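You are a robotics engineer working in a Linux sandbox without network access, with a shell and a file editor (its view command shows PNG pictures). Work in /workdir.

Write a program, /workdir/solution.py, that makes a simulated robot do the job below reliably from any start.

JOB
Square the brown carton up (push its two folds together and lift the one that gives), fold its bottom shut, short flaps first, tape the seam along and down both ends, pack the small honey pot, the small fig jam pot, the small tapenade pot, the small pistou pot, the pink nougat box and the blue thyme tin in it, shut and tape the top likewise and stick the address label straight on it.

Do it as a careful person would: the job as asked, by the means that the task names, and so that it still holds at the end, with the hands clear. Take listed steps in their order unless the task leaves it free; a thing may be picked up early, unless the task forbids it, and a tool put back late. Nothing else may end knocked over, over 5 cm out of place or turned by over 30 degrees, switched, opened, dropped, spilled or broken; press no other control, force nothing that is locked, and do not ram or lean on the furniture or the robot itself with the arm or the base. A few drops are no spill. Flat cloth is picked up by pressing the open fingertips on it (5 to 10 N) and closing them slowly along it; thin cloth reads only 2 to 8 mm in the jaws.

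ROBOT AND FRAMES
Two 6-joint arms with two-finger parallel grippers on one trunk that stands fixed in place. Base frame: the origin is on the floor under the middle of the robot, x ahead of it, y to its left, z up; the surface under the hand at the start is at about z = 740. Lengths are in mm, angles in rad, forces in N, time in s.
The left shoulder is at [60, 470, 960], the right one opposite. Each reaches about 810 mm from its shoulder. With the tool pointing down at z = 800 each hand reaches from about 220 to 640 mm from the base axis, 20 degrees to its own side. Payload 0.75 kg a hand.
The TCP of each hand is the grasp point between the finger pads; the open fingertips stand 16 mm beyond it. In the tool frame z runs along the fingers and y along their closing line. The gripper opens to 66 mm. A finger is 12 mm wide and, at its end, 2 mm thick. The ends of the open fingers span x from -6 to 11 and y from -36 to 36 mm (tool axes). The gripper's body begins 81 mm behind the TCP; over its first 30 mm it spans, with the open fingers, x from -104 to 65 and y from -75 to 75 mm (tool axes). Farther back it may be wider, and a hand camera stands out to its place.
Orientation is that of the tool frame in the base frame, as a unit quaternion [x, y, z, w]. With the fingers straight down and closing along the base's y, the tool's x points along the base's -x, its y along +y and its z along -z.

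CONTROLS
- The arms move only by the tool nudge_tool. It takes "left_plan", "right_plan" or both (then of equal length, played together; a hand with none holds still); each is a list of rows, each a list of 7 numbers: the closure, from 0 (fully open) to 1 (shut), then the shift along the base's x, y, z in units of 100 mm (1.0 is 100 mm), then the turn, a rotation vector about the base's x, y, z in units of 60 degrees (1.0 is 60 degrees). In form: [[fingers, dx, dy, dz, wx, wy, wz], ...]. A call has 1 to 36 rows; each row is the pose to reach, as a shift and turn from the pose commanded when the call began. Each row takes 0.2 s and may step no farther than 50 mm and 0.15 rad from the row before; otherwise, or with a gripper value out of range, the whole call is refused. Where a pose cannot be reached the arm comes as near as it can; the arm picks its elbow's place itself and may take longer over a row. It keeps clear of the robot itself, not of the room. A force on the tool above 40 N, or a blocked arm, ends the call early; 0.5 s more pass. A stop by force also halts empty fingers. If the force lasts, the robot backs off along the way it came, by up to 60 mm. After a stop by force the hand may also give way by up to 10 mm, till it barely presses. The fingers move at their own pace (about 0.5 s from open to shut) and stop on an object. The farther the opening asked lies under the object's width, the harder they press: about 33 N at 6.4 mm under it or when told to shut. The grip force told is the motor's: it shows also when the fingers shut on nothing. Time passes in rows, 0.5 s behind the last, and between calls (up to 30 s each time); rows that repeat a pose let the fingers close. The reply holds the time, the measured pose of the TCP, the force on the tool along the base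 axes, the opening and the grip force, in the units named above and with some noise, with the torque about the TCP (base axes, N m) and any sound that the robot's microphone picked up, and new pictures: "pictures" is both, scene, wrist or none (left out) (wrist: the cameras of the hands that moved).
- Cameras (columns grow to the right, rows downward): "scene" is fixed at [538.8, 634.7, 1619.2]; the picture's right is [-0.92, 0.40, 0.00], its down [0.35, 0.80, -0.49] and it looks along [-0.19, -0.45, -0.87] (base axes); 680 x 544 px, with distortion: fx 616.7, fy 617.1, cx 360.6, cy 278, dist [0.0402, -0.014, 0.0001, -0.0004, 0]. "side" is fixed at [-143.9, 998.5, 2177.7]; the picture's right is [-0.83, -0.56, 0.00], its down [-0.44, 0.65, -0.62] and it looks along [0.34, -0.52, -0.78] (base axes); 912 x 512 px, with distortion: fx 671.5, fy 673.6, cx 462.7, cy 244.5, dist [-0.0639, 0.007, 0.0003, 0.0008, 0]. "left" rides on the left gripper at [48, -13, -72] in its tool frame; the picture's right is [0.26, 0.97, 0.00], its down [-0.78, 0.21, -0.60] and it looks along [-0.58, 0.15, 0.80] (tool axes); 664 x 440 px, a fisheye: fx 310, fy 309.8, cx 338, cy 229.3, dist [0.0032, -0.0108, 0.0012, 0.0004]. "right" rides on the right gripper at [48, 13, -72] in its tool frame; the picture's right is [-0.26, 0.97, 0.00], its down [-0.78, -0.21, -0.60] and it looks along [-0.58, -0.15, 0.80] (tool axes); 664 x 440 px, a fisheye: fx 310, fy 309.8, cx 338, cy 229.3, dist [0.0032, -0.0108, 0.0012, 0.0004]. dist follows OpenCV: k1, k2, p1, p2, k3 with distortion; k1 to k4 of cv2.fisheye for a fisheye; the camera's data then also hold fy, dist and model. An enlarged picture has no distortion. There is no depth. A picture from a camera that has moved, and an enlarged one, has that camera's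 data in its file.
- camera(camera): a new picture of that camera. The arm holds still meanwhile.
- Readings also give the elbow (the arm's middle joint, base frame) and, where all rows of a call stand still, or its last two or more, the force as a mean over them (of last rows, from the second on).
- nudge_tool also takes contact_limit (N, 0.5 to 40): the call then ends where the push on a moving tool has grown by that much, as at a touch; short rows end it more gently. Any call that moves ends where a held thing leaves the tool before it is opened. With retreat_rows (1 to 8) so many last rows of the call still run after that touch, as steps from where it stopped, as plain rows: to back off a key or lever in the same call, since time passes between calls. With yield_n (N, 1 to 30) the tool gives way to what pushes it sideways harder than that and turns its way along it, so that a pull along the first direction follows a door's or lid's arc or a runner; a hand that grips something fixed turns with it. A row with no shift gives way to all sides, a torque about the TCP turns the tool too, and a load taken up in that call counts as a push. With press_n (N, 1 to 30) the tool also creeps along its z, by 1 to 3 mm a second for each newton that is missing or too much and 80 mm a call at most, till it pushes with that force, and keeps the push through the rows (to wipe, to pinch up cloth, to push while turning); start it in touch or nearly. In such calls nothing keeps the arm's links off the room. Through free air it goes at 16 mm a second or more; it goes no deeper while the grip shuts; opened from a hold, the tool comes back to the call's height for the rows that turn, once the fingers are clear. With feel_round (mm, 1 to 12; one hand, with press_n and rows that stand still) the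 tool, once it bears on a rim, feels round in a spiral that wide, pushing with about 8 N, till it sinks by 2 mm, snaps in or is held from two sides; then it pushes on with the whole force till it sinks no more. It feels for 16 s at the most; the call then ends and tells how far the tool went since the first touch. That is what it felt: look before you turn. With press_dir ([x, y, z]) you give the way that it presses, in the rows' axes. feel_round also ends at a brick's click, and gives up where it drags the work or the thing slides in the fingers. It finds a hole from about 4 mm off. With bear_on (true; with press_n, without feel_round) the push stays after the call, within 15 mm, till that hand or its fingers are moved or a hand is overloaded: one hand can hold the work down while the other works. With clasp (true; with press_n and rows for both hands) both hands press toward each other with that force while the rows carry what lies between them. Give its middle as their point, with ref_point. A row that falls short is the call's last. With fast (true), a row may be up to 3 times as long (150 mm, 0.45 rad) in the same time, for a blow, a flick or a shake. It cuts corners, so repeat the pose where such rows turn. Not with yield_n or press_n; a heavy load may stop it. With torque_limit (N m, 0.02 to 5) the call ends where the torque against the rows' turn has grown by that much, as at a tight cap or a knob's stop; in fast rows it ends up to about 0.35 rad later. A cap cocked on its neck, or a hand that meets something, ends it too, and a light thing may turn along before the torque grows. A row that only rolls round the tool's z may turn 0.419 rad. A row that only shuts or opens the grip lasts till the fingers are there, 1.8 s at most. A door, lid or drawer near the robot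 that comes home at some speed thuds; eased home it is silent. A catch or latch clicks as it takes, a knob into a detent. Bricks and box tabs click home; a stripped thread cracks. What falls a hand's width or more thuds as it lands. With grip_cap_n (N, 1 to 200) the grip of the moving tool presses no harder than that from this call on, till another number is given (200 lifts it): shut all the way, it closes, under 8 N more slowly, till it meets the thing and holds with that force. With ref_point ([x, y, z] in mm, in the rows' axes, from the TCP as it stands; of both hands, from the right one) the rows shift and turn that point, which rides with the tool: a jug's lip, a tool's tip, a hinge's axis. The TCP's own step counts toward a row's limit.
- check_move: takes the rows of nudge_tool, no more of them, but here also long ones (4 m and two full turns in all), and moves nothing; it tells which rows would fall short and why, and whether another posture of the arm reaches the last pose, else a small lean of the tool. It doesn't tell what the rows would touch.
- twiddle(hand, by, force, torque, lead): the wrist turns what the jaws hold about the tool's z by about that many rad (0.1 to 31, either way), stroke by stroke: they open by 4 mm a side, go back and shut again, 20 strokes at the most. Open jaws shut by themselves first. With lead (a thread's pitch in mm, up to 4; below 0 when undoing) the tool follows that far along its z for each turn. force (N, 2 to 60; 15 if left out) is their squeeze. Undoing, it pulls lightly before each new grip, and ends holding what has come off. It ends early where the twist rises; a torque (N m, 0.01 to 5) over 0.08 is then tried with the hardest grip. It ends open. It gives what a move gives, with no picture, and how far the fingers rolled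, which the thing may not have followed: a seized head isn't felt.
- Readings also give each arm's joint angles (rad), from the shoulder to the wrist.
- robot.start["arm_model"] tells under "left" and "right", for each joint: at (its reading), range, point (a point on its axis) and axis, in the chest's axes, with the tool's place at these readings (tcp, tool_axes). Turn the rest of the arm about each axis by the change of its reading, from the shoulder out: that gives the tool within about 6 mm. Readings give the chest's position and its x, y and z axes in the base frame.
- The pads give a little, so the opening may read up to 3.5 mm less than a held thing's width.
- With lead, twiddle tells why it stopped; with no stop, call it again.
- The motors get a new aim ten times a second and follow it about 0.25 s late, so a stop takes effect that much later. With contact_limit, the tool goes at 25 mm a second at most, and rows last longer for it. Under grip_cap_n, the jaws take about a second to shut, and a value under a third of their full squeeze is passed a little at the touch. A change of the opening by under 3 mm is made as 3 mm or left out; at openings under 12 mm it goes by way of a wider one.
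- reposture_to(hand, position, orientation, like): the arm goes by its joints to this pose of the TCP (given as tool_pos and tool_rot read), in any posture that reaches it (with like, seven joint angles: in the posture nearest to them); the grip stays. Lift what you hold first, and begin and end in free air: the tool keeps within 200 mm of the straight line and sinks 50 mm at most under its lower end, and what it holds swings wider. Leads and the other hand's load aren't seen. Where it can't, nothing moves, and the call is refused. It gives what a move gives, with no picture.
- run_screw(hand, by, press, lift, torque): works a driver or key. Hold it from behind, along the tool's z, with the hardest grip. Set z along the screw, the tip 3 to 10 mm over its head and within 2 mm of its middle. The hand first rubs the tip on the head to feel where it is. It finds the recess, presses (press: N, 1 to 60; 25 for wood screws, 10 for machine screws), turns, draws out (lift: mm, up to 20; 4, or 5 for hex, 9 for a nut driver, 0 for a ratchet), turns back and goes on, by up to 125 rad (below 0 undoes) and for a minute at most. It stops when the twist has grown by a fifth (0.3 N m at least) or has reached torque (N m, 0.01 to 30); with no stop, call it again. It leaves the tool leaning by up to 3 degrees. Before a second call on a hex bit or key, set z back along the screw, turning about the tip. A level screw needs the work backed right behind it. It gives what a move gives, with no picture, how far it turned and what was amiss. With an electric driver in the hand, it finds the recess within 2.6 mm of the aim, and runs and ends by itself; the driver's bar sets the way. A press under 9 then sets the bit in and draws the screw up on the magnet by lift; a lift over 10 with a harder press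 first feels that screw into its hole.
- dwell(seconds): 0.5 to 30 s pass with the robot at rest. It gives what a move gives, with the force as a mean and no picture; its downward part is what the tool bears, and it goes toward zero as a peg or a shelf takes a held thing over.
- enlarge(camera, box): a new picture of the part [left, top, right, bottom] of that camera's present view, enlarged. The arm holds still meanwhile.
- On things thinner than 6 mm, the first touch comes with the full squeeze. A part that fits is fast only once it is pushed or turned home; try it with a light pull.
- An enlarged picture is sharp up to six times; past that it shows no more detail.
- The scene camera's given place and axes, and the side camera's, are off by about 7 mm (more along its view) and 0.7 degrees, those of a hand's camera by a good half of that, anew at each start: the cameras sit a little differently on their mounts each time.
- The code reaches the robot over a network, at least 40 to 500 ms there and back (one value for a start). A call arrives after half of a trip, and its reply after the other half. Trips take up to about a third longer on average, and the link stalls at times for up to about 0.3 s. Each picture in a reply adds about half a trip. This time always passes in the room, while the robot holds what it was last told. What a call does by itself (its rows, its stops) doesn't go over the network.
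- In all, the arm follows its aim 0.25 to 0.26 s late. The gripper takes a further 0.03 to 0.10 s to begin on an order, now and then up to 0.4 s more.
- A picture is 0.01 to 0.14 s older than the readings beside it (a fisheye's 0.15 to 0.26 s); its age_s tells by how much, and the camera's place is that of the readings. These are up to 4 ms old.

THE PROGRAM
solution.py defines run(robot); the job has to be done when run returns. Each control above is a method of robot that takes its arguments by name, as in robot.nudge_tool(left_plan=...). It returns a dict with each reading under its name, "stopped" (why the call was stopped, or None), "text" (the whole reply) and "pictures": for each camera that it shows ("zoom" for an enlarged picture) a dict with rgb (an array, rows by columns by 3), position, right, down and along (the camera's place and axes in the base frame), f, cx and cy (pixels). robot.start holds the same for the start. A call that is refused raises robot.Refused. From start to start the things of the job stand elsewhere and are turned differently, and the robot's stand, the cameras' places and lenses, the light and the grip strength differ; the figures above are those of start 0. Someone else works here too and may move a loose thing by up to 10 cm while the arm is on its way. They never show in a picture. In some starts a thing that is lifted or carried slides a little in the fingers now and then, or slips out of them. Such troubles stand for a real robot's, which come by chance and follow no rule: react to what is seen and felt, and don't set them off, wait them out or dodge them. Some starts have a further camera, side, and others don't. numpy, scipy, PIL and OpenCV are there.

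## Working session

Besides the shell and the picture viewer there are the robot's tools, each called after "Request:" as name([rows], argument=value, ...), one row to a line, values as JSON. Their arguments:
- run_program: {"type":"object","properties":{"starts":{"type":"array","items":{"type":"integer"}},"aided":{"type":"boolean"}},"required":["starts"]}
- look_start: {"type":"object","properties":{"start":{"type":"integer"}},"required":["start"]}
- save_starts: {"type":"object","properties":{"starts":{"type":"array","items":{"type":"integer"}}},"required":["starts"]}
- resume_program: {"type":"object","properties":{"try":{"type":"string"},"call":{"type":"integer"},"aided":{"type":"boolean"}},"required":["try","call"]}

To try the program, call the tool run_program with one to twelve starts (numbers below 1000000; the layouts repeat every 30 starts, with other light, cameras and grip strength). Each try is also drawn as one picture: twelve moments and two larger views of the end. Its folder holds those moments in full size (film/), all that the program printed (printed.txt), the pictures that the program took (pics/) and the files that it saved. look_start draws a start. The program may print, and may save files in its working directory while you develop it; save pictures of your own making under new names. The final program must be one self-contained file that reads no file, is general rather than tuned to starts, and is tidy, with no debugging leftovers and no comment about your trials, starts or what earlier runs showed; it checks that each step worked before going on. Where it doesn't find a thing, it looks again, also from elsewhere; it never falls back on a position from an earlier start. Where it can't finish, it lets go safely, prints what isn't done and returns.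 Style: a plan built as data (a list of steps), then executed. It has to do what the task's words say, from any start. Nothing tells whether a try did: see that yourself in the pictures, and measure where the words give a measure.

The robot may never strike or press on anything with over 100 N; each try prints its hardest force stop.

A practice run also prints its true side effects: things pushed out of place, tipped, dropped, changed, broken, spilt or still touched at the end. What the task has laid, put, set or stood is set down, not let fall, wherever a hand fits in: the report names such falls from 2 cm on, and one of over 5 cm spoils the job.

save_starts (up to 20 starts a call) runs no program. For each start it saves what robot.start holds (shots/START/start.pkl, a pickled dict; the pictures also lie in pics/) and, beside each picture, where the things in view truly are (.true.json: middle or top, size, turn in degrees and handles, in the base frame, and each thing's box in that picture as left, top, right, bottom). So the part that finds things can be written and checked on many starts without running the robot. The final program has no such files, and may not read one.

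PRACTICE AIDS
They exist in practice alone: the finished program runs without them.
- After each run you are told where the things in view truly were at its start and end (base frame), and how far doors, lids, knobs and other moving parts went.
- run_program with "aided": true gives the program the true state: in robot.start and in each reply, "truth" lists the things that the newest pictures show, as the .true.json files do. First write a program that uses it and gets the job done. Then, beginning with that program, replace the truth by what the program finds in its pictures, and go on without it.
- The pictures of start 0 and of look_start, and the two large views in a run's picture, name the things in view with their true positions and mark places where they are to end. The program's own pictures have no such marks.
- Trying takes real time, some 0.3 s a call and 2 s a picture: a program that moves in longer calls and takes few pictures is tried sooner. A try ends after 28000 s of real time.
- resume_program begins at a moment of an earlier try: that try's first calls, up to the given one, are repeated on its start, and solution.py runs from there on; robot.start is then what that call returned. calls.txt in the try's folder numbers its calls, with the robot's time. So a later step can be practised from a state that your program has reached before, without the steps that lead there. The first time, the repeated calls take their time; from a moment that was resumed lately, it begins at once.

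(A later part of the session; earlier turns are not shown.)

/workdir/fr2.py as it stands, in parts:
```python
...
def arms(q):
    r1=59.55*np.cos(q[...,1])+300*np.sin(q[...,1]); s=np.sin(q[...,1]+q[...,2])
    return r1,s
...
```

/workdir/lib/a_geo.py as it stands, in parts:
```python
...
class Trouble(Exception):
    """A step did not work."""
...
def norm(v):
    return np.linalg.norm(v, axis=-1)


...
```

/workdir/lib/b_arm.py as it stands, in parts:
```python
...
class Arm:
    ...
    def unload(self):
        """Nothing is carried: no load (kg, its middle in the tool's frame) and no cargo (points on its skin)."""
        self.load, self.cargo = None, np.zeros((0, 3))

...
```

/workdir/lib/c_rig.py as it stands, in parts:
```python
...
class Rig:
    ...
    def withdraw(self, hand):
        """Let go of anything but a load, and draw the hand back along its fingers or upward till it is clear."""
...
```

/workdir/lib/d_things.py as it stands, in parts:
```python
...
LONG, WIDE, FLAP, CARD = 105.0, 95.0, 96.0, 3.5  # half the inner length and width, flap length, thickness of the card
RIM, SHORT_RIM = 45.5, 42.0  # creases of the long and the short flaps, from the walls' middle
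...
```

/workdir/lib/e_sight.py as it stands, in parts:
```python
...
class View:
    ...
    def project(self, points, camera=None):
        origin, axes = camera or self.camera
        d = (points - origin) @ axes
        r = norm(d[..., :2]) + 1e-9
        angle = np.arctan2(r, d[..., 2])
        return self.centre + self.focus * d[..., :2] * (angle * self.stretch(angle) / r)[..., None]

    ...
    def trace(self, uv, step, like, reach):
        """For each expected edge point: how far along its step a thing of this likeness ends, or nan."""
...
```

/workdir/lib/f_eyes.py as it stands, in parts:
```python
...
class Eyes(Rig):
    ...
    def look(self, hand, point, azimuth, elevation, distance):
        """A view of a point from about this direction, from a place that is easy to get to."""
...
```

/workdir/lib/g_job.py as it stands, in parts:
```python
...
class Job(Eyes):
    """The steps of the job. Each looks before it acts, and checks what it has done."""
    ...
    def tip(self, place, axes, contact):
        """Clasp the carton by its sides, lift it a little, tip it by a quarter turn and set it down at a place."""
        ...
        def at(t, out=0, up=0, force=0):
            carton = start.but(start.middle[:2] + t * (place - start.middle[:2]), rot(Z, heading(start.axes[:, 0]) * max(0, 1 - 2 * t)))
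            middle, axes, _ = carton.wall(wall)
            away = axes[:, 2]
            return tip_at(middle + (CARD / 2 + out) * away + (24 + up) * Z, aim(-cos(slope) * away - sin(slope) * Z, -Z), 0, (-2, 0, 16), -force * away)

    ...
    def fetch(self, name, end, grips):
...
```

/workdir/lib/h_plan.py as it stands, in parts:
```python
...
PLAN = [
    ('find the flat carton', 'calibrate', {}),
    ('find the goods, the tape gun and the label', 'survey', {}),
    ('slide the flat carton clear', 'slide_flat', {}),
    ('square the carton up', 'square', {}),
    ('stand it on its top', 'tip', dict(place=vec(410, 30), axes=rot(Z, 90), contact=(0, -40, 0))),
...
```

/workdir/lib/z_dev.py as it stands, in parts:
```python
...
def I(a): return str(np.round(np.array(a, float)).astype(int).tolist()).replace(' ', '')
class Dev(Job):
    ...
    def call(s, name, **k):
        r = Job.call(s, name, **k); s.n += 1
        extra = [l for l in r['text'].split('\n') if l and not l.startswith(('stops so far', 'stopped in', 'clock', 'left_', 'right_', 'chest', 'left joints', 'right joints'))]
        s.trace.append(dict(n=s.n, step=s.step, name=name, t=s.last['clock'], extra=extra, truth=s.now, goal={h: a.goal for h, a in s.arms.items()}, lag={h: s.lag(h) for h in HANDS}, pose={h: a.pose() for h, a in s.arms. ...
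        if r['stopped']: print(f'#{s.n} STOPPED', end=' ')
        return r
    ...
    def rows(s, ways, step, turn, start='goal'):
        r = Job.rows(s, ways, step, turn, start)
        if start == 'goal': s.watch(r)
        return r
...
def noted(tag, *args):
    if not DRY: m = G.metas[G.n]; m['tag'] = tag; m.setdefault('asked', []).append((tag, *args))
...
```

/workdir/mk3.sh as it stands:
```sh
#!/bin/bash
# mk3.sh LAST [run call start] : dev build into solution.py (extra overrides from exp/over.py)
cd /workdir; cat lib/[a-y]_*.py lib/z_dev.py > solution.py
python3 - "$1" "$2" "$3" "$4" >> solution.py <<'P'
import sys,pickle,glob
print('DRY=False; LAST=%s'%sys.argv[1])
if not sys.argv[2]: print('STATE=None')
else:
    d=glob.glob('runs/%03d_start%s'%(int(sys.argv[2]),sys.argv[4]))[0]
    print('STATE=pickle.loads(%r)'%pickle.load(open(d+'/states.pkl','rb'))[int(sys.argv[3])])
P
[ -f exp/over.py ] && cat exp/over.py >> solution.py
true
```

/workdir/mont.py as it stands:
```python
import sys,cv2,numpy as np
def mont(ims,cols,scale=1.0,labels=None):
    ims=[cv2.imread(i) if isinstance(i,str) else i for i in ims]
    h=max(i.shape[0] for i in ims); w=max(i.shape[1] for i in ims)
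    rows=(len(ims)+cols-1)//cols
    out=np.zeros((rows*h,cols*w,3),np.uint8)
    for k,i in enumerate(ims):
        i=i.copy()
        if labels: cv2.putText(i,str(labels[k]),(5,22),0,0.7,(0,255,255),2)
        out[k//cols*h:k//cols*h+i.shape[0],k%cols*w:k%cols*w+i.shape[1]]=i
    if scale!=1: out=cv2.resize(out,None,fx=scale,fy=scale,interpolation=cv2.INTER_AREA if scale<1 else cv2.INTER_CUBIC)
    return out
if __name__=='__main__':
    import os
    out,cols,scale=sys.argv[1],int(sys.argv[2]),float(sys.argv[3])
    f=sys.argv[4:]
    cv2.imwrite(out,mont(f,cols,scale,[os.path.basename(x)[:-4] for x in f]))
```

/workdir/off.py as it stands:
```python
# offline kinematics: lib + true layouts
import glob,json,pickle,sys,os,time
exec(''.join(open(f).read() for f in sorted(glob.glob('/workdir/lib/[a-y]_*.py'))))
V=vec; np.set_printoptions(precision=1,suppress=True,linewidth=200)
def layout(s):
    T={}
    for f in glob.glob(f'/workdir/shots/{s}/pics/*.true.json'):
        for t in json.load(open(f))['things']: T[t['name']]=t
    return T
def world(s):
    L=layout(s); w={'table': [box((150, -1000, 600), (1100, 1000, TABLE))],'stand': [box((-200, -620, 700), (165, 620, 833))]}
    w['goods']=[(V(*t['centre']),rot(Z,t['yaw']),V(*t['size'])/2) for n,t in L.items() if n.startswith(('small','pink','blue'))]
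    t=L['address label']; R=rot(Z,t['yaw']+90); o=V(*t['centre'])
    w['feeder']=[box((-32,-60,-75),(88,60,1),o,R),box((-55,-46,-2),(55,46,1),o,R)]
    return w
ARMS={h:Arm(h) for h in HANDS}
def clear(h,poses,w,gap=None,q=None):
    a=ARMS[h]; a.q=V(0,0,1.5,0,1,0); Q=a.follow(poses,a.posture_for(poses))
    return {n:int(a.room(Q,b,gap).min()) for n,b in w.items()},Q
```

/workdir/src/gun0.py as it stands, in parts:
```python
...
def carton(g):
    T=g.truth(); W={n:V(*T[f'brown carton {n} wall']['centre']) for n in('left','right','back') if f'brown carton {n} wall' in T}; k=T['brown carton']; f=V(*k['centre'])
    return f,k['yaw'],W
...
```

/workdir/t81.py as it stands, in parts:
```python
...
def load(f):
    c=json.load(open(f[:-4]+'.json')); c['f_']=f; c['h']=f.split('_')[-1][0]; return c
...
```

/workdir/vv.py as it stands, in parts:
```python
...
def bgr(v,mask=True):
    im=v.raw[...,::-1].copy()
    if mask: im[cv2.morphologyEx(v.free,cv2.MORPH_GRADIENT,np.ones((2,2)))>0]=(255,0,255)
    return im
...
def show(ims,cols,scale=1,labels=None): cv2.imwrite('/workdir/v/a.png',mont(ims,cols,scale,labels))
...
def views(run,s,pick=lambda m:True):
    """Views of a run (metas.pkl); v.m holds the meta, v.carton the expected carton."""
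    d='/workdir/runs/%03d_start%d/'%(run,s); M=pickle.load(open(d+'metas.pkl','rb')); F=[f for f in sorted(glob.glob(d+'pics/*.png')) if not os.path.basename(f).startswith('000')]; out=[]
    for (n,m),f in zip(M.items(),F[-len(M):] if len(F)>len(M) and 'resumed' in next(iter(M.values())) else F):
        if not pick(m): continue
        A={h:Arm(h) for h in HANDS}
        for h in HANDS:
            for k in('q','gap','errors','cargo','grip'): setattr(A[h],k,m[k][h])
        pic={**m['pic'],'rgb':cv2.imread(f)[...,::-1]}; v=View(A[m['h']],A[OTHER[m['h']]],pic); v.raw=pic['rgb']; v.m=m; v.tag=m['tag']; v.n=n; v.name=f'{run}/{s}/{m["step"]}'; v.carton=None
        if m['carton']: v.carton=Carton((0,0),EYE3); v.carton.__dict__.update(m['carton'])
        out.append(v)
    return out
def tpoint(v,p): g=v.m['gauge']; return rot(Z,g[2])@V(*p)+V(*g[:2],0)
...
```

View /workdir/v/a.png

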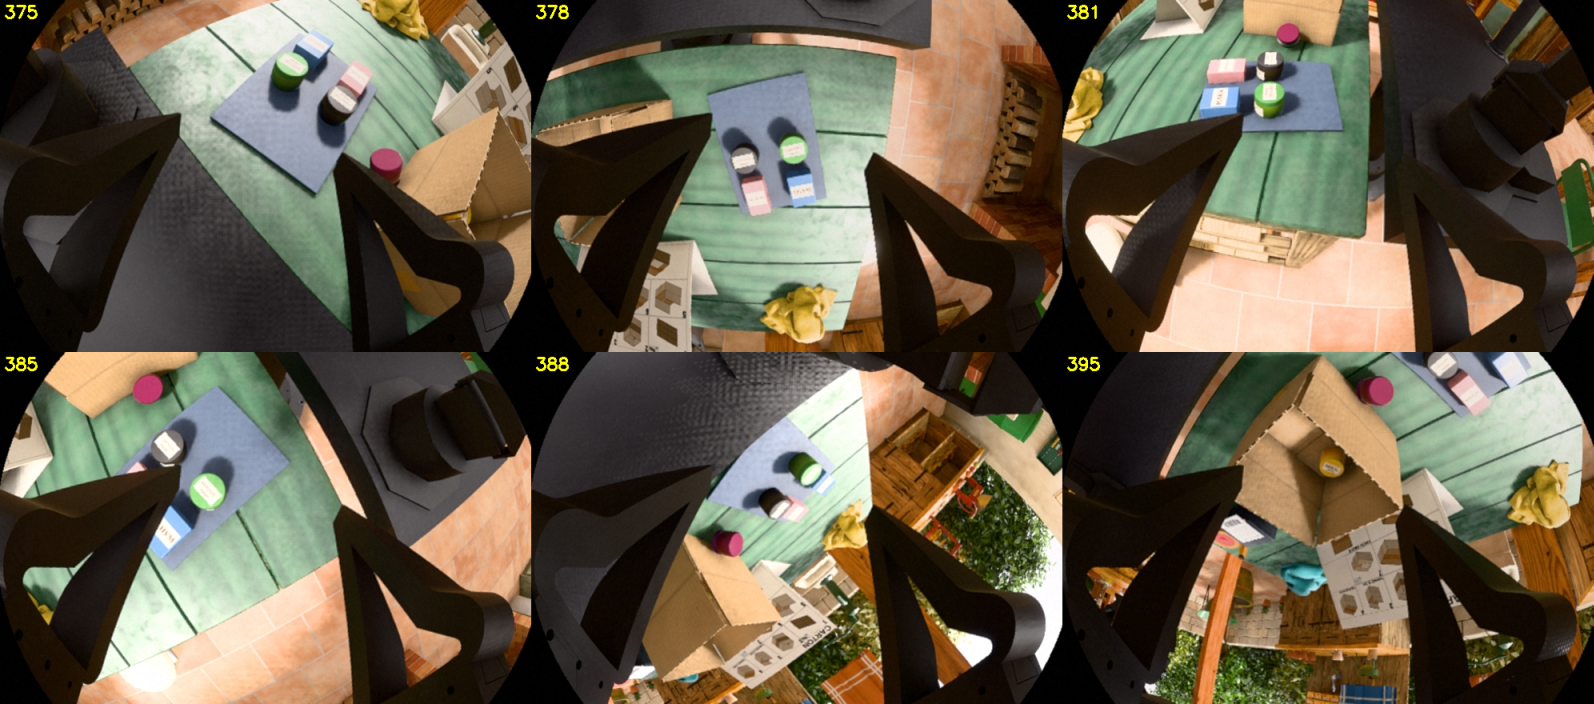

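```bash
cd /workdir && export OMP_NUM_THREADS=1; cat lib/b_arm.py | sed -n 1,194p; sed -n 55,97p lib/a_geo.py
```

```text
# ---------------------------------------------------------------- the arm (joints in rad)

LIMITS = np.array([[-3.054, 3.054], [-1.815, 1.2217], [0.035, 2.75], [-3.054, 3.054], [-1.8326, 2.199], [-3.054, 3.054]])
UPPER, FORE, HAND = vec(59.55, 0, 300), 300.0, 199.7
# The soft joints: sag per N m of the arm's own weight and of a load, and the width of their friction band.
SAG = np.radians([0, .179, .177, .63, .43, 1])
GIVE = np.radians([.47, .216, .252, .73, 1.55, 5.5])
NO_PUSH = np.zeros(6)
BAND, BAND_PER_NM = np.radians([.27, .158, .325, .138, .08, .28]), np.radians([0, .083, .027, 0, 0, 0])


def hinge(axis, a):
    c, s, R = np.cos(a), np.sin(a), np.zeros(np.shape(a) + (3, 3))
    i, j = (axis + 1) % 3, (axis + 2) % 3
    R[..., axis, axis], R[..., i, i], R[..., j, j], R[..., j, i], R[..., i, j] = 1, c, c, s, -s
    return R


def hand_boxes(side, gap):
    """The gripper in its tool frame."""
    parts = {'rail': box((-17, -76, -73), (19, 76, -102)), 'slide': box((-36, -76, -90), (30, 76, -102)),
             'eye': box((40, -13 * side - 12, -72), (64, -13 * side + 12, -94)), 'wrist': box((-32, -40, -102), (38, 40, -225)),
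             'bulge': box((-112, -25, -95), (-78, 25, -139)), 'stem': box((-78, -20, -112), (-32, 20, -139))}
    for s in (-1, 1):
        for k, (z0, z1, x0, x1, y1) in enumerate(((16, 6, -4, 10, 4), (6, -10, -9, 14, 10), (-10, -30, -16, 19, 17), (-30, -73, -26, 27, 25))):
            parts[f'finger{s}{k}'] = box((x0, s * (gap / 2 + 1.3 * k), z0), (x1, s * (gap / 2 + y1), z1))
    return parts


class Arm:
    """One arm's kinematics, and how its true pose differs from the pose that it reads."""

    def __init__(self, name):
        self.name, self.side = name, SIDE[name]
        self.shoulder = vec(60, 470 * self.side, 960)
        self.signs = vec(-self.side, 1, 1, -self.side, 1, -self.side)
        self.errors = np.zeros(18)  # joint zeros (deg), base shift, base tilt (deg), camera shift, camera turn (deg)
        self.sense, self.trim = np.zeros(6), np.zeros(6)
        self.grip, self.push = 0.0, NO_PUSH
        self.q = self.command = self.goal = self.gap = None
        self.unload()

    def unload(self):
        """Nothing is carried: no load (kg, its middle in the tool's frame) and no cargo (points on its skin)."""
        self.load, self.cargo = None, np.zeros((0, 3))

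    def links(self, q):
        """The axes of the six links, the elbow and the wrist; q may hold many postures."""
        R, frames = EYE3, []
        for k, axis in enumerate((2, 1, 1, 2, 1, 2)):
            R = R @ hinge(axis, q[..., k] * self.signs[k])
            frames.append(R)
        elbow = self.shoulder + frames[1] @ UPPER
        return frames, elbow, elbow + FORE * frames[2][..., 2]

    def read_pose(self, q):
        frames, _, wrist = self.links(q)
        return wrist + HAND * frames[5][..., 2], frames[5]

    def read_joints(self, p, R, near=None):
        """Both wrist postures for a pose as read, or the one nearer to the given joints."""
        w = p - HAND * R[:, 2] - self.shoulder
        upper, bend = norm(UPPER), np.arctan2(UPPER[0], UPPER[2])
        c = (w @ w - upper ** 2 - FORE ** 2) / (2 * upper * FORE)
        if abs(c) > 1:
            raise Trouble(f'the {self.name} hand cannot reach {np.round(p)}')
        turn, e = np.arctan2(w[1], w[0]), np.arccos(c)
        lift = np.arctan2(np.hypot(w[0], w[1]), w[2]) - np.arctan2(FORE * np.sin(e), upper + FORE * np.cos(e)) - bend
        M = (hinge(2, turn) @ hinge(1, lift + e + bend)).T @ R
        both = [vec(turn, lift, e + bend, np.arctan2(s * M[1, 2], s * M[0, 2]), s * np.arccos(np.clip(M[2, 2], -1, 1)),
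                    np.arctan2(s * M[2, 1], -s * M[2, 0])) * self.signs for s in (1, -1)]
        return both if near is None else min(both, key=lambda q: abs(q - near)[3:].sum())

    def pose(self, q=None, errors=None):
        """The true pose of the TCP."""
        e = self.errors if errors is None else errors
        p, R = self.read_pose((self.q if q is None else q) + np.radians(e[:6]))
        tilt = expm(np.radians(e[9:12]))
        return self.shoulder + (p - self.shoulder) @ tilt.T + e[6:9], tilt @ R

    def joints(self, p, R, near=None):
        """The joint readings at which the TCP truly has this pose."""
        e, tilt = self.errors, expm(np.radians(self.errors[9:12]))
        return self.read_joints(self.shoulder + (p - e[6:9] - self.shoulder) @ tilt, tilt.T @ R, near) - np.radians(e[:6])

    def tip(self, point=(0, 0, 16)):
        p, R = self.pose()
        return p + R @ vec(*point)

    def lead(self, q, push=NO_PUSH):
        """The joint aim that brings the soft joints to rest at q while the TCP exerts a force and a torque (N, N m)."""
        F, elbow, wrist = self.links(q)
        origins = np.array([self.shoulder, self.shoulder, elbow, wrist, wrist, wrist])
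        axes = np.array([f[:, k] for f, k in zip(F, (2, 1, 1, 2, 1, 2))]) * self.signs[:, None]

        def torque(kg, point, link=5):
            return np.cross(point - origins, axes)[:, 2] * 9.81e-3 * kg * (np.arange(6) <= link)

        own = (torque(.79, self.shoulder + F[1] @ vec(20, 0, 206), 1) + torque(.32, elbow + 105 * F[2][:, 2], 2)
               + torque(.41, elbow + 250 * F[2][:, 2], 3) + torque(.115, wrist + 46 * F[4][:, 2], 4)
               + torque(.55, wrist + F[5] @ vec(-12, 0, 112)))
        load = torque(self.load[0], wrist + F[5] @ (self.load[1] + HAND * Z)) if self.load else 0
        load = load - np.cross(axes, wrist + HAND * F[5][:, 2] - origins) @ push[:3] / 1000 - axes @ push[3:]
        return q - SAG * own - GIVE * load + (BAND + BAND_PER_NM * abs(own + load)) * self.sense - self.trim

    def boxes(self, q=None):
        """The arm as an obstacle."""
        q = self.q if q is None else q
        p, R = self.pose(q)
        F, elbow, _ = self.links(q)
        parts = [(p + R @ c, R, half) for c, _, half in hand_boxes(self.side, 66 * (1 - self.grip)).values()]
        if len(self.cargo):
            parts.append(box(self.cargo.min(0), self.cargo.max(0), p, R))
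        return parts + [box((-30, -42, -30), (30, 42, 325), elbow, F[2]), box((-30, -50, 0), (85, 50, 330), self.shoulder, F[1])]

    def skin(self, q, gap=None):
        """Points all over the hand, its cargo and the forearm, for each posture of q."""
        gap = 66 * (1 - self.grip) if gap is None else gap
        hand = np.vstack([box_skin(b) for b in hand_boxes(self.side, gap).values()] + [self.cargo])
        p, R = self.pose(q)
        F, elbow, _ = self.links(q)
        fore = box_skin(box((-28, -40, 0), (28, 40, 320)), 45)
        return np.concatenate([p[:, None] + hand @ R.transpose(0, 2, 1), elbow[:, None] + fore @ F[3].transpose(0, 2, 1)], 1)

    def room(self, q, boxes, gap=None):
        """The clearance of each posture of q (rows) from each box (columns)."""
        points = self.skin(q, gap)
        middle = points.mean(1)
        reach = norm(points - middle[:, None]).max(1)
        out = np.array([box_distance(middle, b) - reach for b in boxes]).T
        for k, b in enumerate(boxes):
            near = out[:, k] < 40
            if near.any():
                out[near, k] = box_distance(points[near], b).min(1)
        return out

    def follow(self, poses, q):
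        out = []
        for w in poses:
            q = self.joints(w[0], w[1], q)
            out.append(q)
        return np.array(out)

    def posture_for(self, poses):
        """Joints for the first pose from which the others follow well inside the joints' ranges."""
        def margin(q):
            Q = self.follow(poses, q)
            ends = np.minimum(Q - LIMITS[:, 0], LIMITS[:, 1] - Q)[:, 3:].min()
            jump = abs(np.diff(Q, axis=0, prepend=Q[:1])).max()
            return min(ends, abs(Q[:, 4]).min(), 2.2 - jump, .35) - .02 * abs(q - self.q).max()
        return max(self.joints(*poses[0][:2]), key=margin)

    def route(self, goal, boxes, margin=22):
        """Postures that lead to the goal on straight joint moves, clear of the boxes."""
        ends = np.array([self.q, goal])
        own = np.minimum(margin, self.room(ends, boxes) - 2)

        def free(a, b, first, last):
            t = np.linspace(0, 1, int(abs((b - a) * [3, 3, 3, 1.5, 1.5, 1]).max() / .12) + 3)[:, None]
            Q = a + (b - a) * t
            need = np.full((len(Q), len(boxes)), float(margin))
            p = self.pose(Q)[0]
            for k, used in ((0, first), (1, last)):
                if used:
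                    need = np.minimum(need, own[k] + .12 * norm(p - p[-k])[:, None])
            return (self.room(Q, boxes) >= need).all()

        if free(*ends, True, True):
            return [goal]
        rng = np.random.default_rng(0)
        for count in (120, 400):
            t = np.clip(rng.uniform(-.3, 1.3, (count, 1)), 0, 1)
            spread = rng.uniform(.1, 1, (count, 1)) * [.45, .45, .45, .7, .7, .7]
            nodes = ends[0] + (ends[1] - ends[0]) * t + (rng.normal(size=(count, 6)) - [0, .7, 0, 0, 0, 0]) * spread
            nodes = np.clip(nodes, LIMITS[:, 0] + .1, LIMITS[:, 1] - .1)
            nodes = np.vstack([ends, nodes[self.room(nodes, boxes).min(1) > margin + 3]])
            cost, checked = norm((nodes[:, None] - nodes) * [2, 2, 2, 1, 1, 1]) ** 1.2 + .5, set()
            for _ in range(count):
                length, before = dijkstra(cost, indices=0, return_predecessors=True)
                if np.isinf(length[1]):
                    break
                path = [1]
                while path[0]:
                    path.insert(0, before[path[0]])
                for i, j in zip(path, path[1:]):
                    if (i, j) not in checked and not free(nodes[i], nodes[j], i == 0, j == 1):
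                        cost[i, j] = cost[j, i] = np.inf
                        break
                    checked.add((i, j))
                else:
                    return list(nodes[path[1:]])
        raise Trouble(f'no free way for the {self.name} arm')



def expm(w):
    return Rotation.from_rotvec(w).as_matrix()


def logm(R):
    return Rotation.from_matrix(R).as_rotvec()


def rot(axis, deg):
    return expm(unit(axis) * np.radians(deg))


def aim(z, x):
    """Tool axes with the fingers along z and the hand camera's side toward x."""
    z = unit(z)
    x = unit(x - z * np.dot(z, x))
    return np.column_stack([x, np.cross(z, x), z])


def tip_at(p, R, grip=None, tip=(3.5, 0, 16), force=(0, 0, 0)):
    """The waypoint that puts a point of the tool (the fingertips' middle) at p, where it pushes with a force."""
    return p - R @ tip, R, grip, np.r_[force, np.cross(R @ tip, force) / 1000]


def box(lo, hi, origin=np.zeros(3), R=EYE3):
    """A box as (middle, axes, half sizes), from two corners in the frame (origin, R)."""
    lo, hi = vec(*lo), vec(*hi)
    return origin + R @ (lo + hi) / 2, R, abs(hi - lo) / 2


def box_distance(points, b):
    d = np.abs((points - b[0]) @ b[1]) - b[2]
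    return norm(np.maximum(d, 0)) + np.minimum(d.max(-1), 0)


def box_skin(b, step=26):
    """Points all over a box's faces."""
    axes = [np.linspace(-1, 1, int(np.ceil(2 * h / step)) + 1) for h in b[2]]
    g = np.stack(np.meshgrid(*axes), -1).reshape(-1, 3)
    return b[0] + (g[abs(g).max(1) == 1] * b[2]) @ b[1].T
```

```bash
cd /workdir && export OMP_NUM_THREADS=1; cat > t105.py <<'E'
# slide of the goods in the grip between grasp and the end of the carry
from off import *
out=[]
for d in sorted(glob.glob('runs/[01]*_start*')):
    if int(d[5:8])<73 or not os.path.exists(d+'/trace.pkl'): continue
    T=pickle.load(open(d+'/trace.pkl','rb')); S=[]
    for step in range(15,21):
        name=PLAN[step][2]['name']; Q=[t for t in T if t['step']==step]; base=None; row=[]
        for t in Q:
            g=[x for n,x in t['truth'].items() if n.endswith(name)]
            if not g or not (5<t['grasp']['left']) or t['gap']['left']<30: 
                if base is not None and t['gap']['left']<30: row.append('OUT')
                base=None; continue
            p,R=t['pose']['left']; rel=V(*g[0]['centre'])-p
            if base is None: base=R.T@rel; continue
            row.append(rel-R@base)
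        if row:
            v=[r for r in row if not isinstance(r,str)]; out.append((d[5:],name[:5],any(isinstance(r,str) for r in row),v[0] if v else None, v[-2] if len(v)>1 else None))
z=np.array([o[3][2] for o in out if o[3] is not None]); print(len(z),'dz after carry percentiles',np.percentile(z,(0,1,3,10,50,90,100)))
for o in out:
    if o[2] or (o[3] is not None and norm(o[3])>7): print(o)
E
python3 t105.py
```

```text
312 dz after carry percentiles [-7.6 -4.3 -2.  -1.2 -0.1  0.7  1.7]
('073_start11', 'honey', False, array([-10.4,  -2.6,   1.4]), array([-10.5,  -3.2,   0.3]))
('073_start11', 'tapen', False, array([-13.4,  -0.9,   0.8]), array([-14.2,  -0.5,   0.7]))
('073_start11', 'nouga', False, array([-7.4, 15.6,  0.7]), array([-7.3, 14. ,  0.3]))
('073_start11', 'thyme', False, array([-1.8, -7.2,  0.3]), array([-1.1, -8. , -0.2]))
('073_start2', 'tapen', False, array([-6.4, -8.8, -0.3]), array([-6.4, -8.3,  0.1]))
('073_start2', 'nouga', False, array([ 1.2, -8.2, -1.3]), array([ 0.5, -8.3, -2.2]))
('073_start2', 'thyme', True, array([ 0.6, -7.9, -1.2]), array([ 0.7, -7.2, -1.2]))
('073_start24', 'tapen', False, array([ 9.2,  0.3, -0.3]), array([ 8.3, -0.4,  0.7]))
('073_start24', 'nouga', False, array([  6.9, -12.9,   0.9]), array([  6.7, -13. ,   0.2]))
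('079_start1', 'honey', False, array([-11.4,   6. ,   0. ]), array([-11.8,   6.4,  -0.5]))
('079_start1', 'fig j', False, array([8.3, 4.4, 0.7]), array([ 7.9,  4.5, -0. ]))
('079_start1', 'tapen', False, array([ 6.8, -2.1,  0. ]), array([ 7.1, -1.1, -0.7]))
('079_start1', 'nouga', False, array([ 9.2,  3.3, -0.4]), array([ 9.4,  3. , -0.4]))
('079_start1', 'thyme', False, array([ 6.7,  3.2, -0.8]), array([ 7.1,  3.5, -1.3]))
('079_start10', 'honey', False, array([ 5.2,  7.9, -0.6]), array([4.9, 7.9, 0.2]))
('079_start10', 'tapen', False, array([ 8.5,  6.9, -1.6]), array([ 7.7,  6.4, -1.4]))
('079_start10', 'nouga', False, array([15.3, -3.6, -0.2]), array([14.3, -3.2, -0.6]))
('079_start10', 'thyme', False, array([ 2.1,  5.5, -5.4]), array([ 1.9,  5.6, -4.5]))
('079_start16', 'honey', False, array([ 9. ,  3.5, -0.3]), array([ 8.4,  2.9, -0.1]))
('079_start16', 'nouga', False, array([6.4, 4.2, 0.2]), array([5.9, 3.9, 0.4]))
('079_start16', 'thyme', False, array([ 9.2,  7.2, -6.4]), array([ 7.8,  6.2, -3.8]))
('079_start2', 'honey', True, array([-3.8, -9.6, -0.1]), array([-4. , -8.9, -0.3]))
('079_start2', 'tapen', False, array([-6.3, -8.6, -0.5]), array([-5.9, -8.2,  0. ]))
('079_start2', 'nouga', False, array([ 0.3, -8. , -0.5]), array([ 0.7, -7.8, -0.8]))
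('079_start2', 'thyme', False, array([ 0.3, -7.8, -1.9]), array([-0.3, -7.6, -1.4]))
('079_start4', 'honey', False, array([-4.6, 11.2,  0.7]), array([-5.6, 11.4,  0.7]))
('079_start4', 'tapen', False, array([ 3.9, 10. ,  1.1]), array([ 4. , 10.4,  0.8]))
('079_start4', 'nouga', False, array([-0.2, 13. ,  0.8]), array([ 0.1, 12.7,  0.9]))
('079_start8', 'tapen', False, array([ 2.3, -8.4,  0.4]), array([ 1.7, -8. ,  0.1]))
('079_start8', 'nouga', False, array([ 6.3, -7.1,  0.1]), array([ 6.4, -7.6, -0.2]))
('081_start16', 'honey', False, array([ 9.2,  4.8, -0.3]), array([8.2, 3.8, 0.3]))
('081_start16', 'nouga', False, array([ 5. , -8. , -0.9]), array([ 5.3, -8.4, -0.3]))
('081_start16', 'thyme', False, array([6.1, 4.7, 0.5]), array([6.5, 3.8, 0.6]))
('081_start2', 'honey', False, array([-4.4, -9.7, -0.1]), array([-3.7, -8.4, -0.1]))
('081_start2', 'tapen', False, array([ -7.1, -10.2,  -2.2]), array([-7.2, -9.5, -1.8]))
('081_start2', 'nouga', False, array([ 0.9, -8.5, -0.4]), array([ 0.2, -7.9, -0.6]))
('081_start2', 'thyme', False, array([ 0.9, -7.3, -1.3]), array([ 0.4, -6.8, -0.2]))
('081_start34', 'honey', False, array([-4.8, 11.7,  0.2]), array([-4.4, 11.5,  0.6]))
('081_start34', 'tapen', False, array([ 4. , 10.8, -1.5]), array([ 3.7, 10.9, -1.3]))
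('081_start34', 'nouga', False, array([ 0.8, 12.5,  0.1]), array([-0.3, 12.6, -0.2]))
('083_start16', 'honey', False, array([ 8.6,  3.6, -0.3]), array([8.3, 2.7, 0. ]))
('083_start16', 'nouga', False, array([6.5, 4.7, 0.1]), array([ 6.5,  4.1, -0.4]))
('083_start16', 'thyme', False, array([ 9.8,  7.3, -7.6]), array([ 7.4,  6.8, -3.9]))
('083_start2', 'honey', False, array([-5. , -9.3, -0.7]), array([-5.2, -8.9, -0.6]))
('083_start2', 'tapen', False, array([ -5.8, -10. ,  -2.3]), array([ -6.1, -11.4,  -2.8]))
('083_start2', 'nouga', False, array([ 0.6, -8.5, -0.7]), array([ 0.2, -7.6, -0.8]))
('083_start2', 'thyme', False, array([-0.3, -8.2, -1.2]), array([ 0.4, -7. , -2.4]))
('084_start78', 'nouga', False, array([-4. ,  9.6,  0.5]), array([-3.5,  9.4, -0.1]))
('084_start85', 'honey', False, array([-9.4, -6.9,  0.3]), array([-9.3, -6.4, -0.2]))
('084_start85', 'fig j', False, array([-2.4, -6.7, -1.4]), array([-2.5, -7.1, -1.5]))
('084_start85', 'nouga', False, array([-5.3, -6.5,  0.4]), array([-4.7, -6.7, -0.4]))
('084_start85', 'thyme', False, array([-5.4, -6. , -0.6]), array([-5.3, -6.7, -1.1]))
('085_start13', 'honey', False, array([5.7, 4.8, 1.3]), array([6.2, 4.3, 1.5]))
('085_start14', 'nouga', False, array([ -3.7, -10.8,  -0. ]), array([ -3. , -11.4,   0.4]))
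('085_start15', 'nouga', True, array([ 6.4,  1.5, -0.2]), array([7.1, 1.4, 0.2]))
('085_start26', 'tapen', False, array([-6.7, -2. , -2.5]), array([-5.9, -2.7, -1.3]))
('085_start26', 'pisto', True, array([-3.5,  2.3,  0.2]), array([-3.4,  1.5, -0.2]))
('085_start27', 'nouga', False, array([ 6.9, -4. , -1.1]), array([ 6.7, -4.5, -1.1]))
('085_start29', 'nouga', False, array([ 5.1,  5.3, -1.2]), array([ 5.7,  4.8, -1. ]))
('085_start3', 'honey', False, array([-3.2,  6.5,  0.6]), array([-3.7,  7.1,  0.6]))
('085_start3', 'nouga', False, array([3.5, 7.6, 1.1]), array([2.9, 7.4, 1.1]))
('085_start85', 'honey', False, array([-9.3, -7.4, -0.9]), array([-9.2, -7.1, -0.8]))
('085_start85', 'nouga', False, array([-5.8, -7.6, -0.2]), array([-5.7, -7.7,  0.5]))
('085_start85', 'thyme', False, array([-5.9, -7.2, -1.5]), array([-5.4, -6.4, -1.8]))
('088_start4036', 'honey', False, array([10. ,  4.3, -1.3]), array([10.2,  3.7, -0.6]))
('091_start4036', 'nouga', False, array([ 5.5,  4.5, -0. ]), array([6.1, 4.2, 0.8]))
('091_start4036', 'thyme', False, array([ 4.9,  5.2, -0.2]), array([ 5.3,  4.1, -0. ]))
('092_start5034', 'tapen', True, array([ 5.6,  1.4, -1.4]), array([ 5.8,  0.9, -1.8]))
('092_start5034', 'nouga', False, array([  6.9, -12.7,  -0. ]), array([  6.8, -13.1,   0.1]))
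('092_start5034', 'thyme', True, array([-3.7,  3.8, -1. ]), array([-3.2,  3.5, -0.2]))
('092_start5035', 'honey', False, array([-9.9, -6. , -0.8]), array([-9.7, -5.6, -0.5]))
('092_start5035', 'fig j', False, array([-2.8, -7.3, -0.3]), array([-1.7, -6.3, -1. ]))
('092_start5035', 'nouga', False, array([-4.6, -6.9, -0.5]), array([-5.3, -6.5, -0.9]))
('092_start5035', 'thyme', False, array([-7. , -7.1, -1. ]), array([-6.7, -6.8, -0.9]))
('092_start5037', 'nouga', False, array([ 6. , -4.8, -0.8]), array([ 6.9, -4.7, -0.8]))
('092_start5039', 'nouga', False, array([ 6.3,  4.7, -1.1]), array([ 6.3,  4.6, -0.7]))
('100_start6016', 'honey', False, array([10.6,  6. ,  0.6]), array([10.9,  4.9,  0.9]))
('100_start6016', 'nouga', False, array([7. , 7. , 0.4]), array([7.1, 6.2, 0.5]))
('100_start6016', 'thyme', False, array([6.9, 6.7, 0.2]), array([ 7.6,  5.7, -0.1]))
```

```bash
cd /workdir && export OMP_NUM_THREADS=1
cat > exp/drop.py <<'E'
# practice only: let the good go at a row of the carry
DROPS = {}
_go = Dev.go
def go(s, *a, **k):
    arm, name = s.arms['left'], PLAN[s.step][2].get('name')
    if name and arm.load and DROPS.get(name) and isinstance(k.get('left'), list) and len(k['left']) == 6 and not DRY:
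        n = DROPS.pop(name); rows = Job.rows(s, {'left': k['left']}, 25, 6)['left'][:n]
        _go(s, left=[(p, R, g if j < n - 2 else .1, f) for j, (p, R, g, f) in enumerate(rows)], step=26, turn=6.1, limits={'grip_cap_n': 200})
        s.call('dwell', seconds=2); arm.unload(); raise Trouble(f'dropped at {I(arm.tip())}')
    return _go(s, *a, **k)
Dev.go = go
E
cat exp/drop.py > exp/over.py; cat >> exp/over.py <<'E'
def pack(s, name, spot, grips):
    DROPS[name] = int(np.random.default_rng(s.n).integers(9, 15))
    try: s.fetch(name, s.carton.at(*spot, CARD / 2 - SHORT_RIM), grips)
    except Trouble as t: print(name, t)
    s.packed[name] = s.carton.middle; s.withdraw('left')
    for where in ((V(430, 350, 770), 170, 70, 420), (None, 100, 65, 260), (None, 160, 60, 260)):
        t = [t for n, t in s.known.items() if n.endswith(name)][0]
        try: s.look('left', V(*t['centre']) if where[0] is None else where[0], *where[1:]); noted('fallen', name)
        except Trouble as e: print(e)
    print({k: v for k, v in t.items() if k not in ('box', 'name', 'handles')})
Dev.pack = pack
E
for s in 5029 5032 5036; do grep -o "15#[0-9]*" runs/092_start$s/printed.txt; done; grep -o "15#[0-9]*" runs/100_start6016/printed.txt; ./mk3.sh 20 100 284 6016
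```

```text
15#284
15#279
15#267
15#284
```

Request:
resume_program(try="100_start6016", call=284, aided=true)

```text
start 6016: the program ran to its end; ended at 746 s after 153 calls; force stops 0; side effects: pc tapenade was dropped, not set down; pc thyme was dropped, not set down; pc fig was dropped, not set down; picture: runs/102_start6016/film.png
truly, at the start (base frame, mm): brown carton middle [357.0, 73.0, 742.0], turned -86.0 degrees; small honey pot middle [375.0, 471.0, 769.0], turned -14.0 degrees; brown carton inside top [318.0, 70.0, 838.0], turned -86.0 degrees; small fig jam pot middle [461.0, 449.0, 769.0], turned -14.0 degrees; small tapenade pot middle [355.0, 391.0, 769.0], turned -14.0 degrees; small pistou pot middle [440.0, 369.0, 769.0], turned -14.0 degrees; pink nougat box middle [335.0, 312.0, 762.0], turned -14.0 degrees; blue thyme tin middle [420.0, 290.0, 765.0], turned -14.0 degrees; address label middle [431.0, -306.0, 815.0], turned -84.0 degrees; brown carton left bottom flap middle [267.0, 77.0, 749.0], turned to 0.0 degrees (shut 90.0, open 0.0); brown carton front bottom flap middle [264.0, 66.0, 742.0], turned to 0.0 degrees (shut 90.0, open 0.0); brown carton left wall middle [356.0, 83.0, 749.0], turned to 2.0 degrees (shut 90.0, open 0.0); brown carton back bottom flap middle [277.0, -123.0, 752.0], turned to 0.0 degrees (shut 90.0, open 0.0); brown carton back wall middle [370.0, -117.0, 752.0], turned to 178.0 degrees (shut 90.0, open 0.0); brown carton left top flap middle [446.0, 89.0, 749.0], turned to 0.0 degrees (shut 90.0, open 0.0); brown carton front top flap middle [451.0, 79.0, 742.0], turned to 0.0 degrees (shut 90.0, open 0.0)
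truly, at the end (base frame, mm): brown carton middle [391.0, 118.0, 787.0], turned 9.0 degrees; small honey pot middle [339.0, 438.0, 773.0], turned -58.0 degrees; brown carton inside top [406.0, 23.0, 748.0], turned 9.0 degrees; small fig jam pot middle [540.0, 404.0, 765.0], turned -77.0 degrees; small tapenade pot middle [316.0, 137.0, 764.0], turned -147.0 degrees; small pistou pot middle [445.0, 375.0, 769.0], turned -15.0 degrees; pink nougat box middle [331.0, 287.0, 762.0], turned -13.0 degrees; blue thyme tin middle [445.0, 260.0, 765.0], turned -53.0 degrees; address label middle [431.0, -306.0, 815.0], turned -84.0 degrees; brown carton front top flap middle [391.0, 118.0, 881.0], turned to 0.6 degrees (shut 90.0, open 0.0); preserves board middle [398.0, 380.0, 744.0], turned -14.0 degrees; brown carton left top flap middle [304.0, 6.0, 877.0], turned to 0.0 degrees (shut 90.0, open 0.0); brown carton back top flap middle [428.0, -72.0, 881.0], turned to 0.2 degrees (shut 90.0, open 0.0); brown carton right top flap middle [514.0, 40.0, 877.0], turned to 1.1 degrees (shut 90.0, open 0.0); brown carton front bottom flap middle [399.0, 71.0, 742.0], turned to 90.1 degrees (shut 90.0, open 0.0); brown carton right wall middle [515.0, 40.0, 787.0], turned to 88.0 degrees (shut 90.0, open 0.0)
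truly, parts that move: brown carton left bottom flap turns from 90 (shut) to 0 (open) degrees: 0 at the start, 0 to 124.6 on the way, 89.9 at the end; brown carton front bottom flap turns from 90 (shut) to 0 (open) degrees: 0 at the start, -2.2 to 90.3 on the way, 90.1 at the end; brown carton left wall turns from 90 (shut) to 0 (open) degrees: 2 at the start, 2 to 135 on the way, 88 at the end; brown carton back bottom flap turns from 90 (shut) to 0 (open) degrees: 0 at the start, -0.2 to 90.3 on the way, 90.1 at the end; brown carton back wall turns from 90 (shut) to 0 (open) degrees: 178 at the start, 45 to 178 on the way, 92 at the end; brown carton left top flap turns from 90 (shut) to 0 (open) degrees: 0 at the start, 0 to 0 on the way, 0 at the end; brown carton front top flap turns from 90 (shut) to 0 (open) degrees: 0 at the start, 0 to 4.7 on the way, 0.6 at the end; brown carton back top flap turns from 90 (shut) to 0 (open) degrees: 0 at the start, -1.3 to 0.5 on the way, 0.2 at the end
15#284 honey pot dropped at [399,332,932]
{'centre': [378.0, 309.0, 772.0], 'size': [49.0, 49.0, 42.0], 'yaw': -125.0, 'tilt': 90, 'foot_top_z': [744.0, 800.0]}
16#309 fig jam pot dropped at [457,276,975]
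{'centre': [540.0, 404.0, 765.0], 'size': [49.0, 49.0, 42.0], 'yaw': -77.0, 'tilt': 90, 'foot_top_z': [731.0, 798.0]}
17#334 tapenade pot dropped at [375,252,980]
{'centre': [316.0, 137.0, 764.0], 'size': [49.0, 49.0, 42.0], 'yaw': -147.0, 'tilt': 90, 'foot_top_z': [736.0, 792.0]}
18#361 (pistou pot unseen #371) pistou pot the pistou pot is not where it was
{'centre': [445.0, 375.0, 769.0], 'size': [49.0, 49.0, 42.0], 'yaw': -15.0, 'tilt': 0, 'foot_top_z': [748.0, 790.0]}
19#382 nougat box dropped at [330,291,943]
{'centre': [331.0, 287.0, 762.0], 'size': [40.0, 70.0, 28.0], 'yaw': -13.0, 'tilt': 0, 'foot_top_z': [748.0, 776.0]}
20#408 (thyme tin unseen #411) thyme tin dropped at [429,231,969]
{'centre': [445.0, 260.0, 765.0], 'size': [45.0, 62.0, 34.0], 'yaw': -53.0, 'tilt': 0, 'foot_top_z': [748.0, 782.0]}
[end] #437 746s
```

```bash
cd /workdir && export OMP_NUM_THREADS=1; cat > t106.py <<'E'
# t106.py RUN S : crops of fallen goods
from vv import *
ims=[];L=[]
for v in views(int(sys.argv[1]),int(sys.argv[2]),lambda m:m['tag']=='fallen'):
    name=v.m['asked'][0][1]; t=[t for n,t in v.m['truth'].items() if n.endswith(name)]
    if not t or not t[0]['tilt']: continue
    p=tpoint(v,t[0]['centre']); w=int(310*80/norm(p-v.camera[0]))
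    ims.append(cv2.resize(cv2.getRectSubPix(bgr(v,False),(2*w,2*w),tuple(v.project(p))),(260,260),interpolation=cv2.INTER_CUBIC)); L.append(f'{name[:5]}#{v.n}')
show(ims,6,1,L)
T=pickle.load(open('runs/%03d_start%s/trace.pkl'%(int(sys.argv[1]),sys.argv[2]),'rb')); last=None
for t in T:
    c=t['truth'].get('brown carton')
    if c and (last is None or norm(V(*c['centre'])-last)>3): last=V(*c['centre']); print(t['n'],t['name'],last,c['yaw'])
E
python3 t106.py 102 6016
```

```text
285 reposture_to [405. 172. 787.] 0.0
345 nudge_tool [391. 118. 787.] 9.0
```

View /workdir/v/a.png

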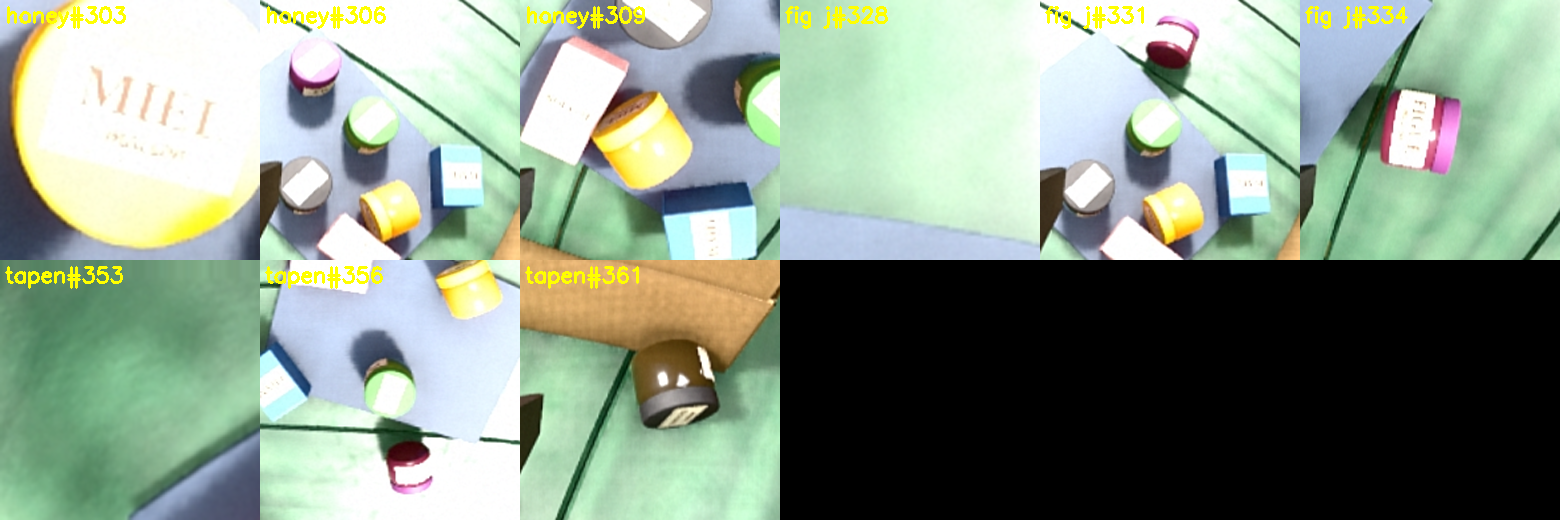

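```bash
cd /workdir && export OMP_NUM_THREADS=1; ls runs/102_start6016/pics | grep png | head -4; ls runs/102_start6016/pics | grep -c png;  sed -i "s/F\[-len(M):\] if len(F)>len(M) and 'resumed' in next(iter(M.values())) else F/F[-len(M):]/" vv.py; python3 t106.py 102 6016; python3 - <<'E'
from off import *
T=pickle.load(open('runs/102_start6016/trace.pkl','rb'))
for t in T:
    if 338<=t['n']<=349:
        g=[x for n,x in t['truth'].items() if n.endswith('tapenade pot')]; c=t['truth'].get('brown carton')
        print(t['n'],t['name'],t['pose']['left'][0],round(t['gap']['left']),t['force']['left'],g and g[0]['centre'],c and c['centre'],t['extra'])
E
```

```text
329_right.png
332_left.png
337_left.png
349_left.png
32
285 reposture_to [405. 172. 787.] 0.0
345 nudge_tool [391. 118. 787.] 9.0
338 reposture_to [351.2 395.4 851.6] 66 [0.4, -1.9, 4.2] [355.0, 391.0, 769.0] [405.0, 172.0, 787.0] []
339 nudge_tool [348.3 395.3 828.7] 66 [-0.1, 0.4, 3.4] [355.0, 391.0, 769.0] [405.0, 172.0, 787.0] []
340 nudge_tool [348.8 395.7 827.6] 66 [1.6, -0.6, 1.8] [355.0, 391.0, 769.0] [405.0, 172.0, 787.0] []
341 dwell [348.7 395.8 827.4] 66 [2.1, -1.1, 2.3] [355.0, 391.0, 769.0] [405.0, 172.0, 787.0] []
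342 camera [348.7 395.8 827.4] 66 [2.1, -1.1, 2.3] [355.0, 391.0, 769.0] [405.0, 172.0, 787.0] ['taken']
343 nudge_tool [348.3 396.5 787.1] 66 [1.3, -0.5, 3.2] [355.0, 391.0, 769.0] [405.0, 172.0, 787.0] []
344 nudge_tool [347.6 396.3 786.1] 50 [-2.4, -0.3, 2.9] [355.0, 391.0, 769.0] [405.0, 172.0, 787.0] []
345 nudge_tool [373.6 258.1 994.2] 60 [-3.5, 4.2, -0.9] [316.0, 137.0, 764.0] [391.0, 118.0, 787.0] ['heard: thud']
346 dwell [373.9 257.8 994.5] 60 [-3.2, 2.6, -1.2] [316.0, 137.0, 764.0] [391.0, 118.0, 787.0] []
347 nudge_tool [373.5 257.9 994.1] 60 [-3.9, 2.3, -2.1] [316.0, 137.0, 764.0] [391.0, 118.0, 787.0] []
348 nudge_tool [374.8 258.  994.1] 60 [-4.8, 3.0, -0.9] [316.0, 137.0, 764.0] [391.0, 118.0, 787.0] []
349 nudge_tool [374.9 257.9 994.3] 60 [-5.5, 3.2, -1.6] [316.0, 137.0, 764.0] [391.0, 118.0, 787.0] []
```

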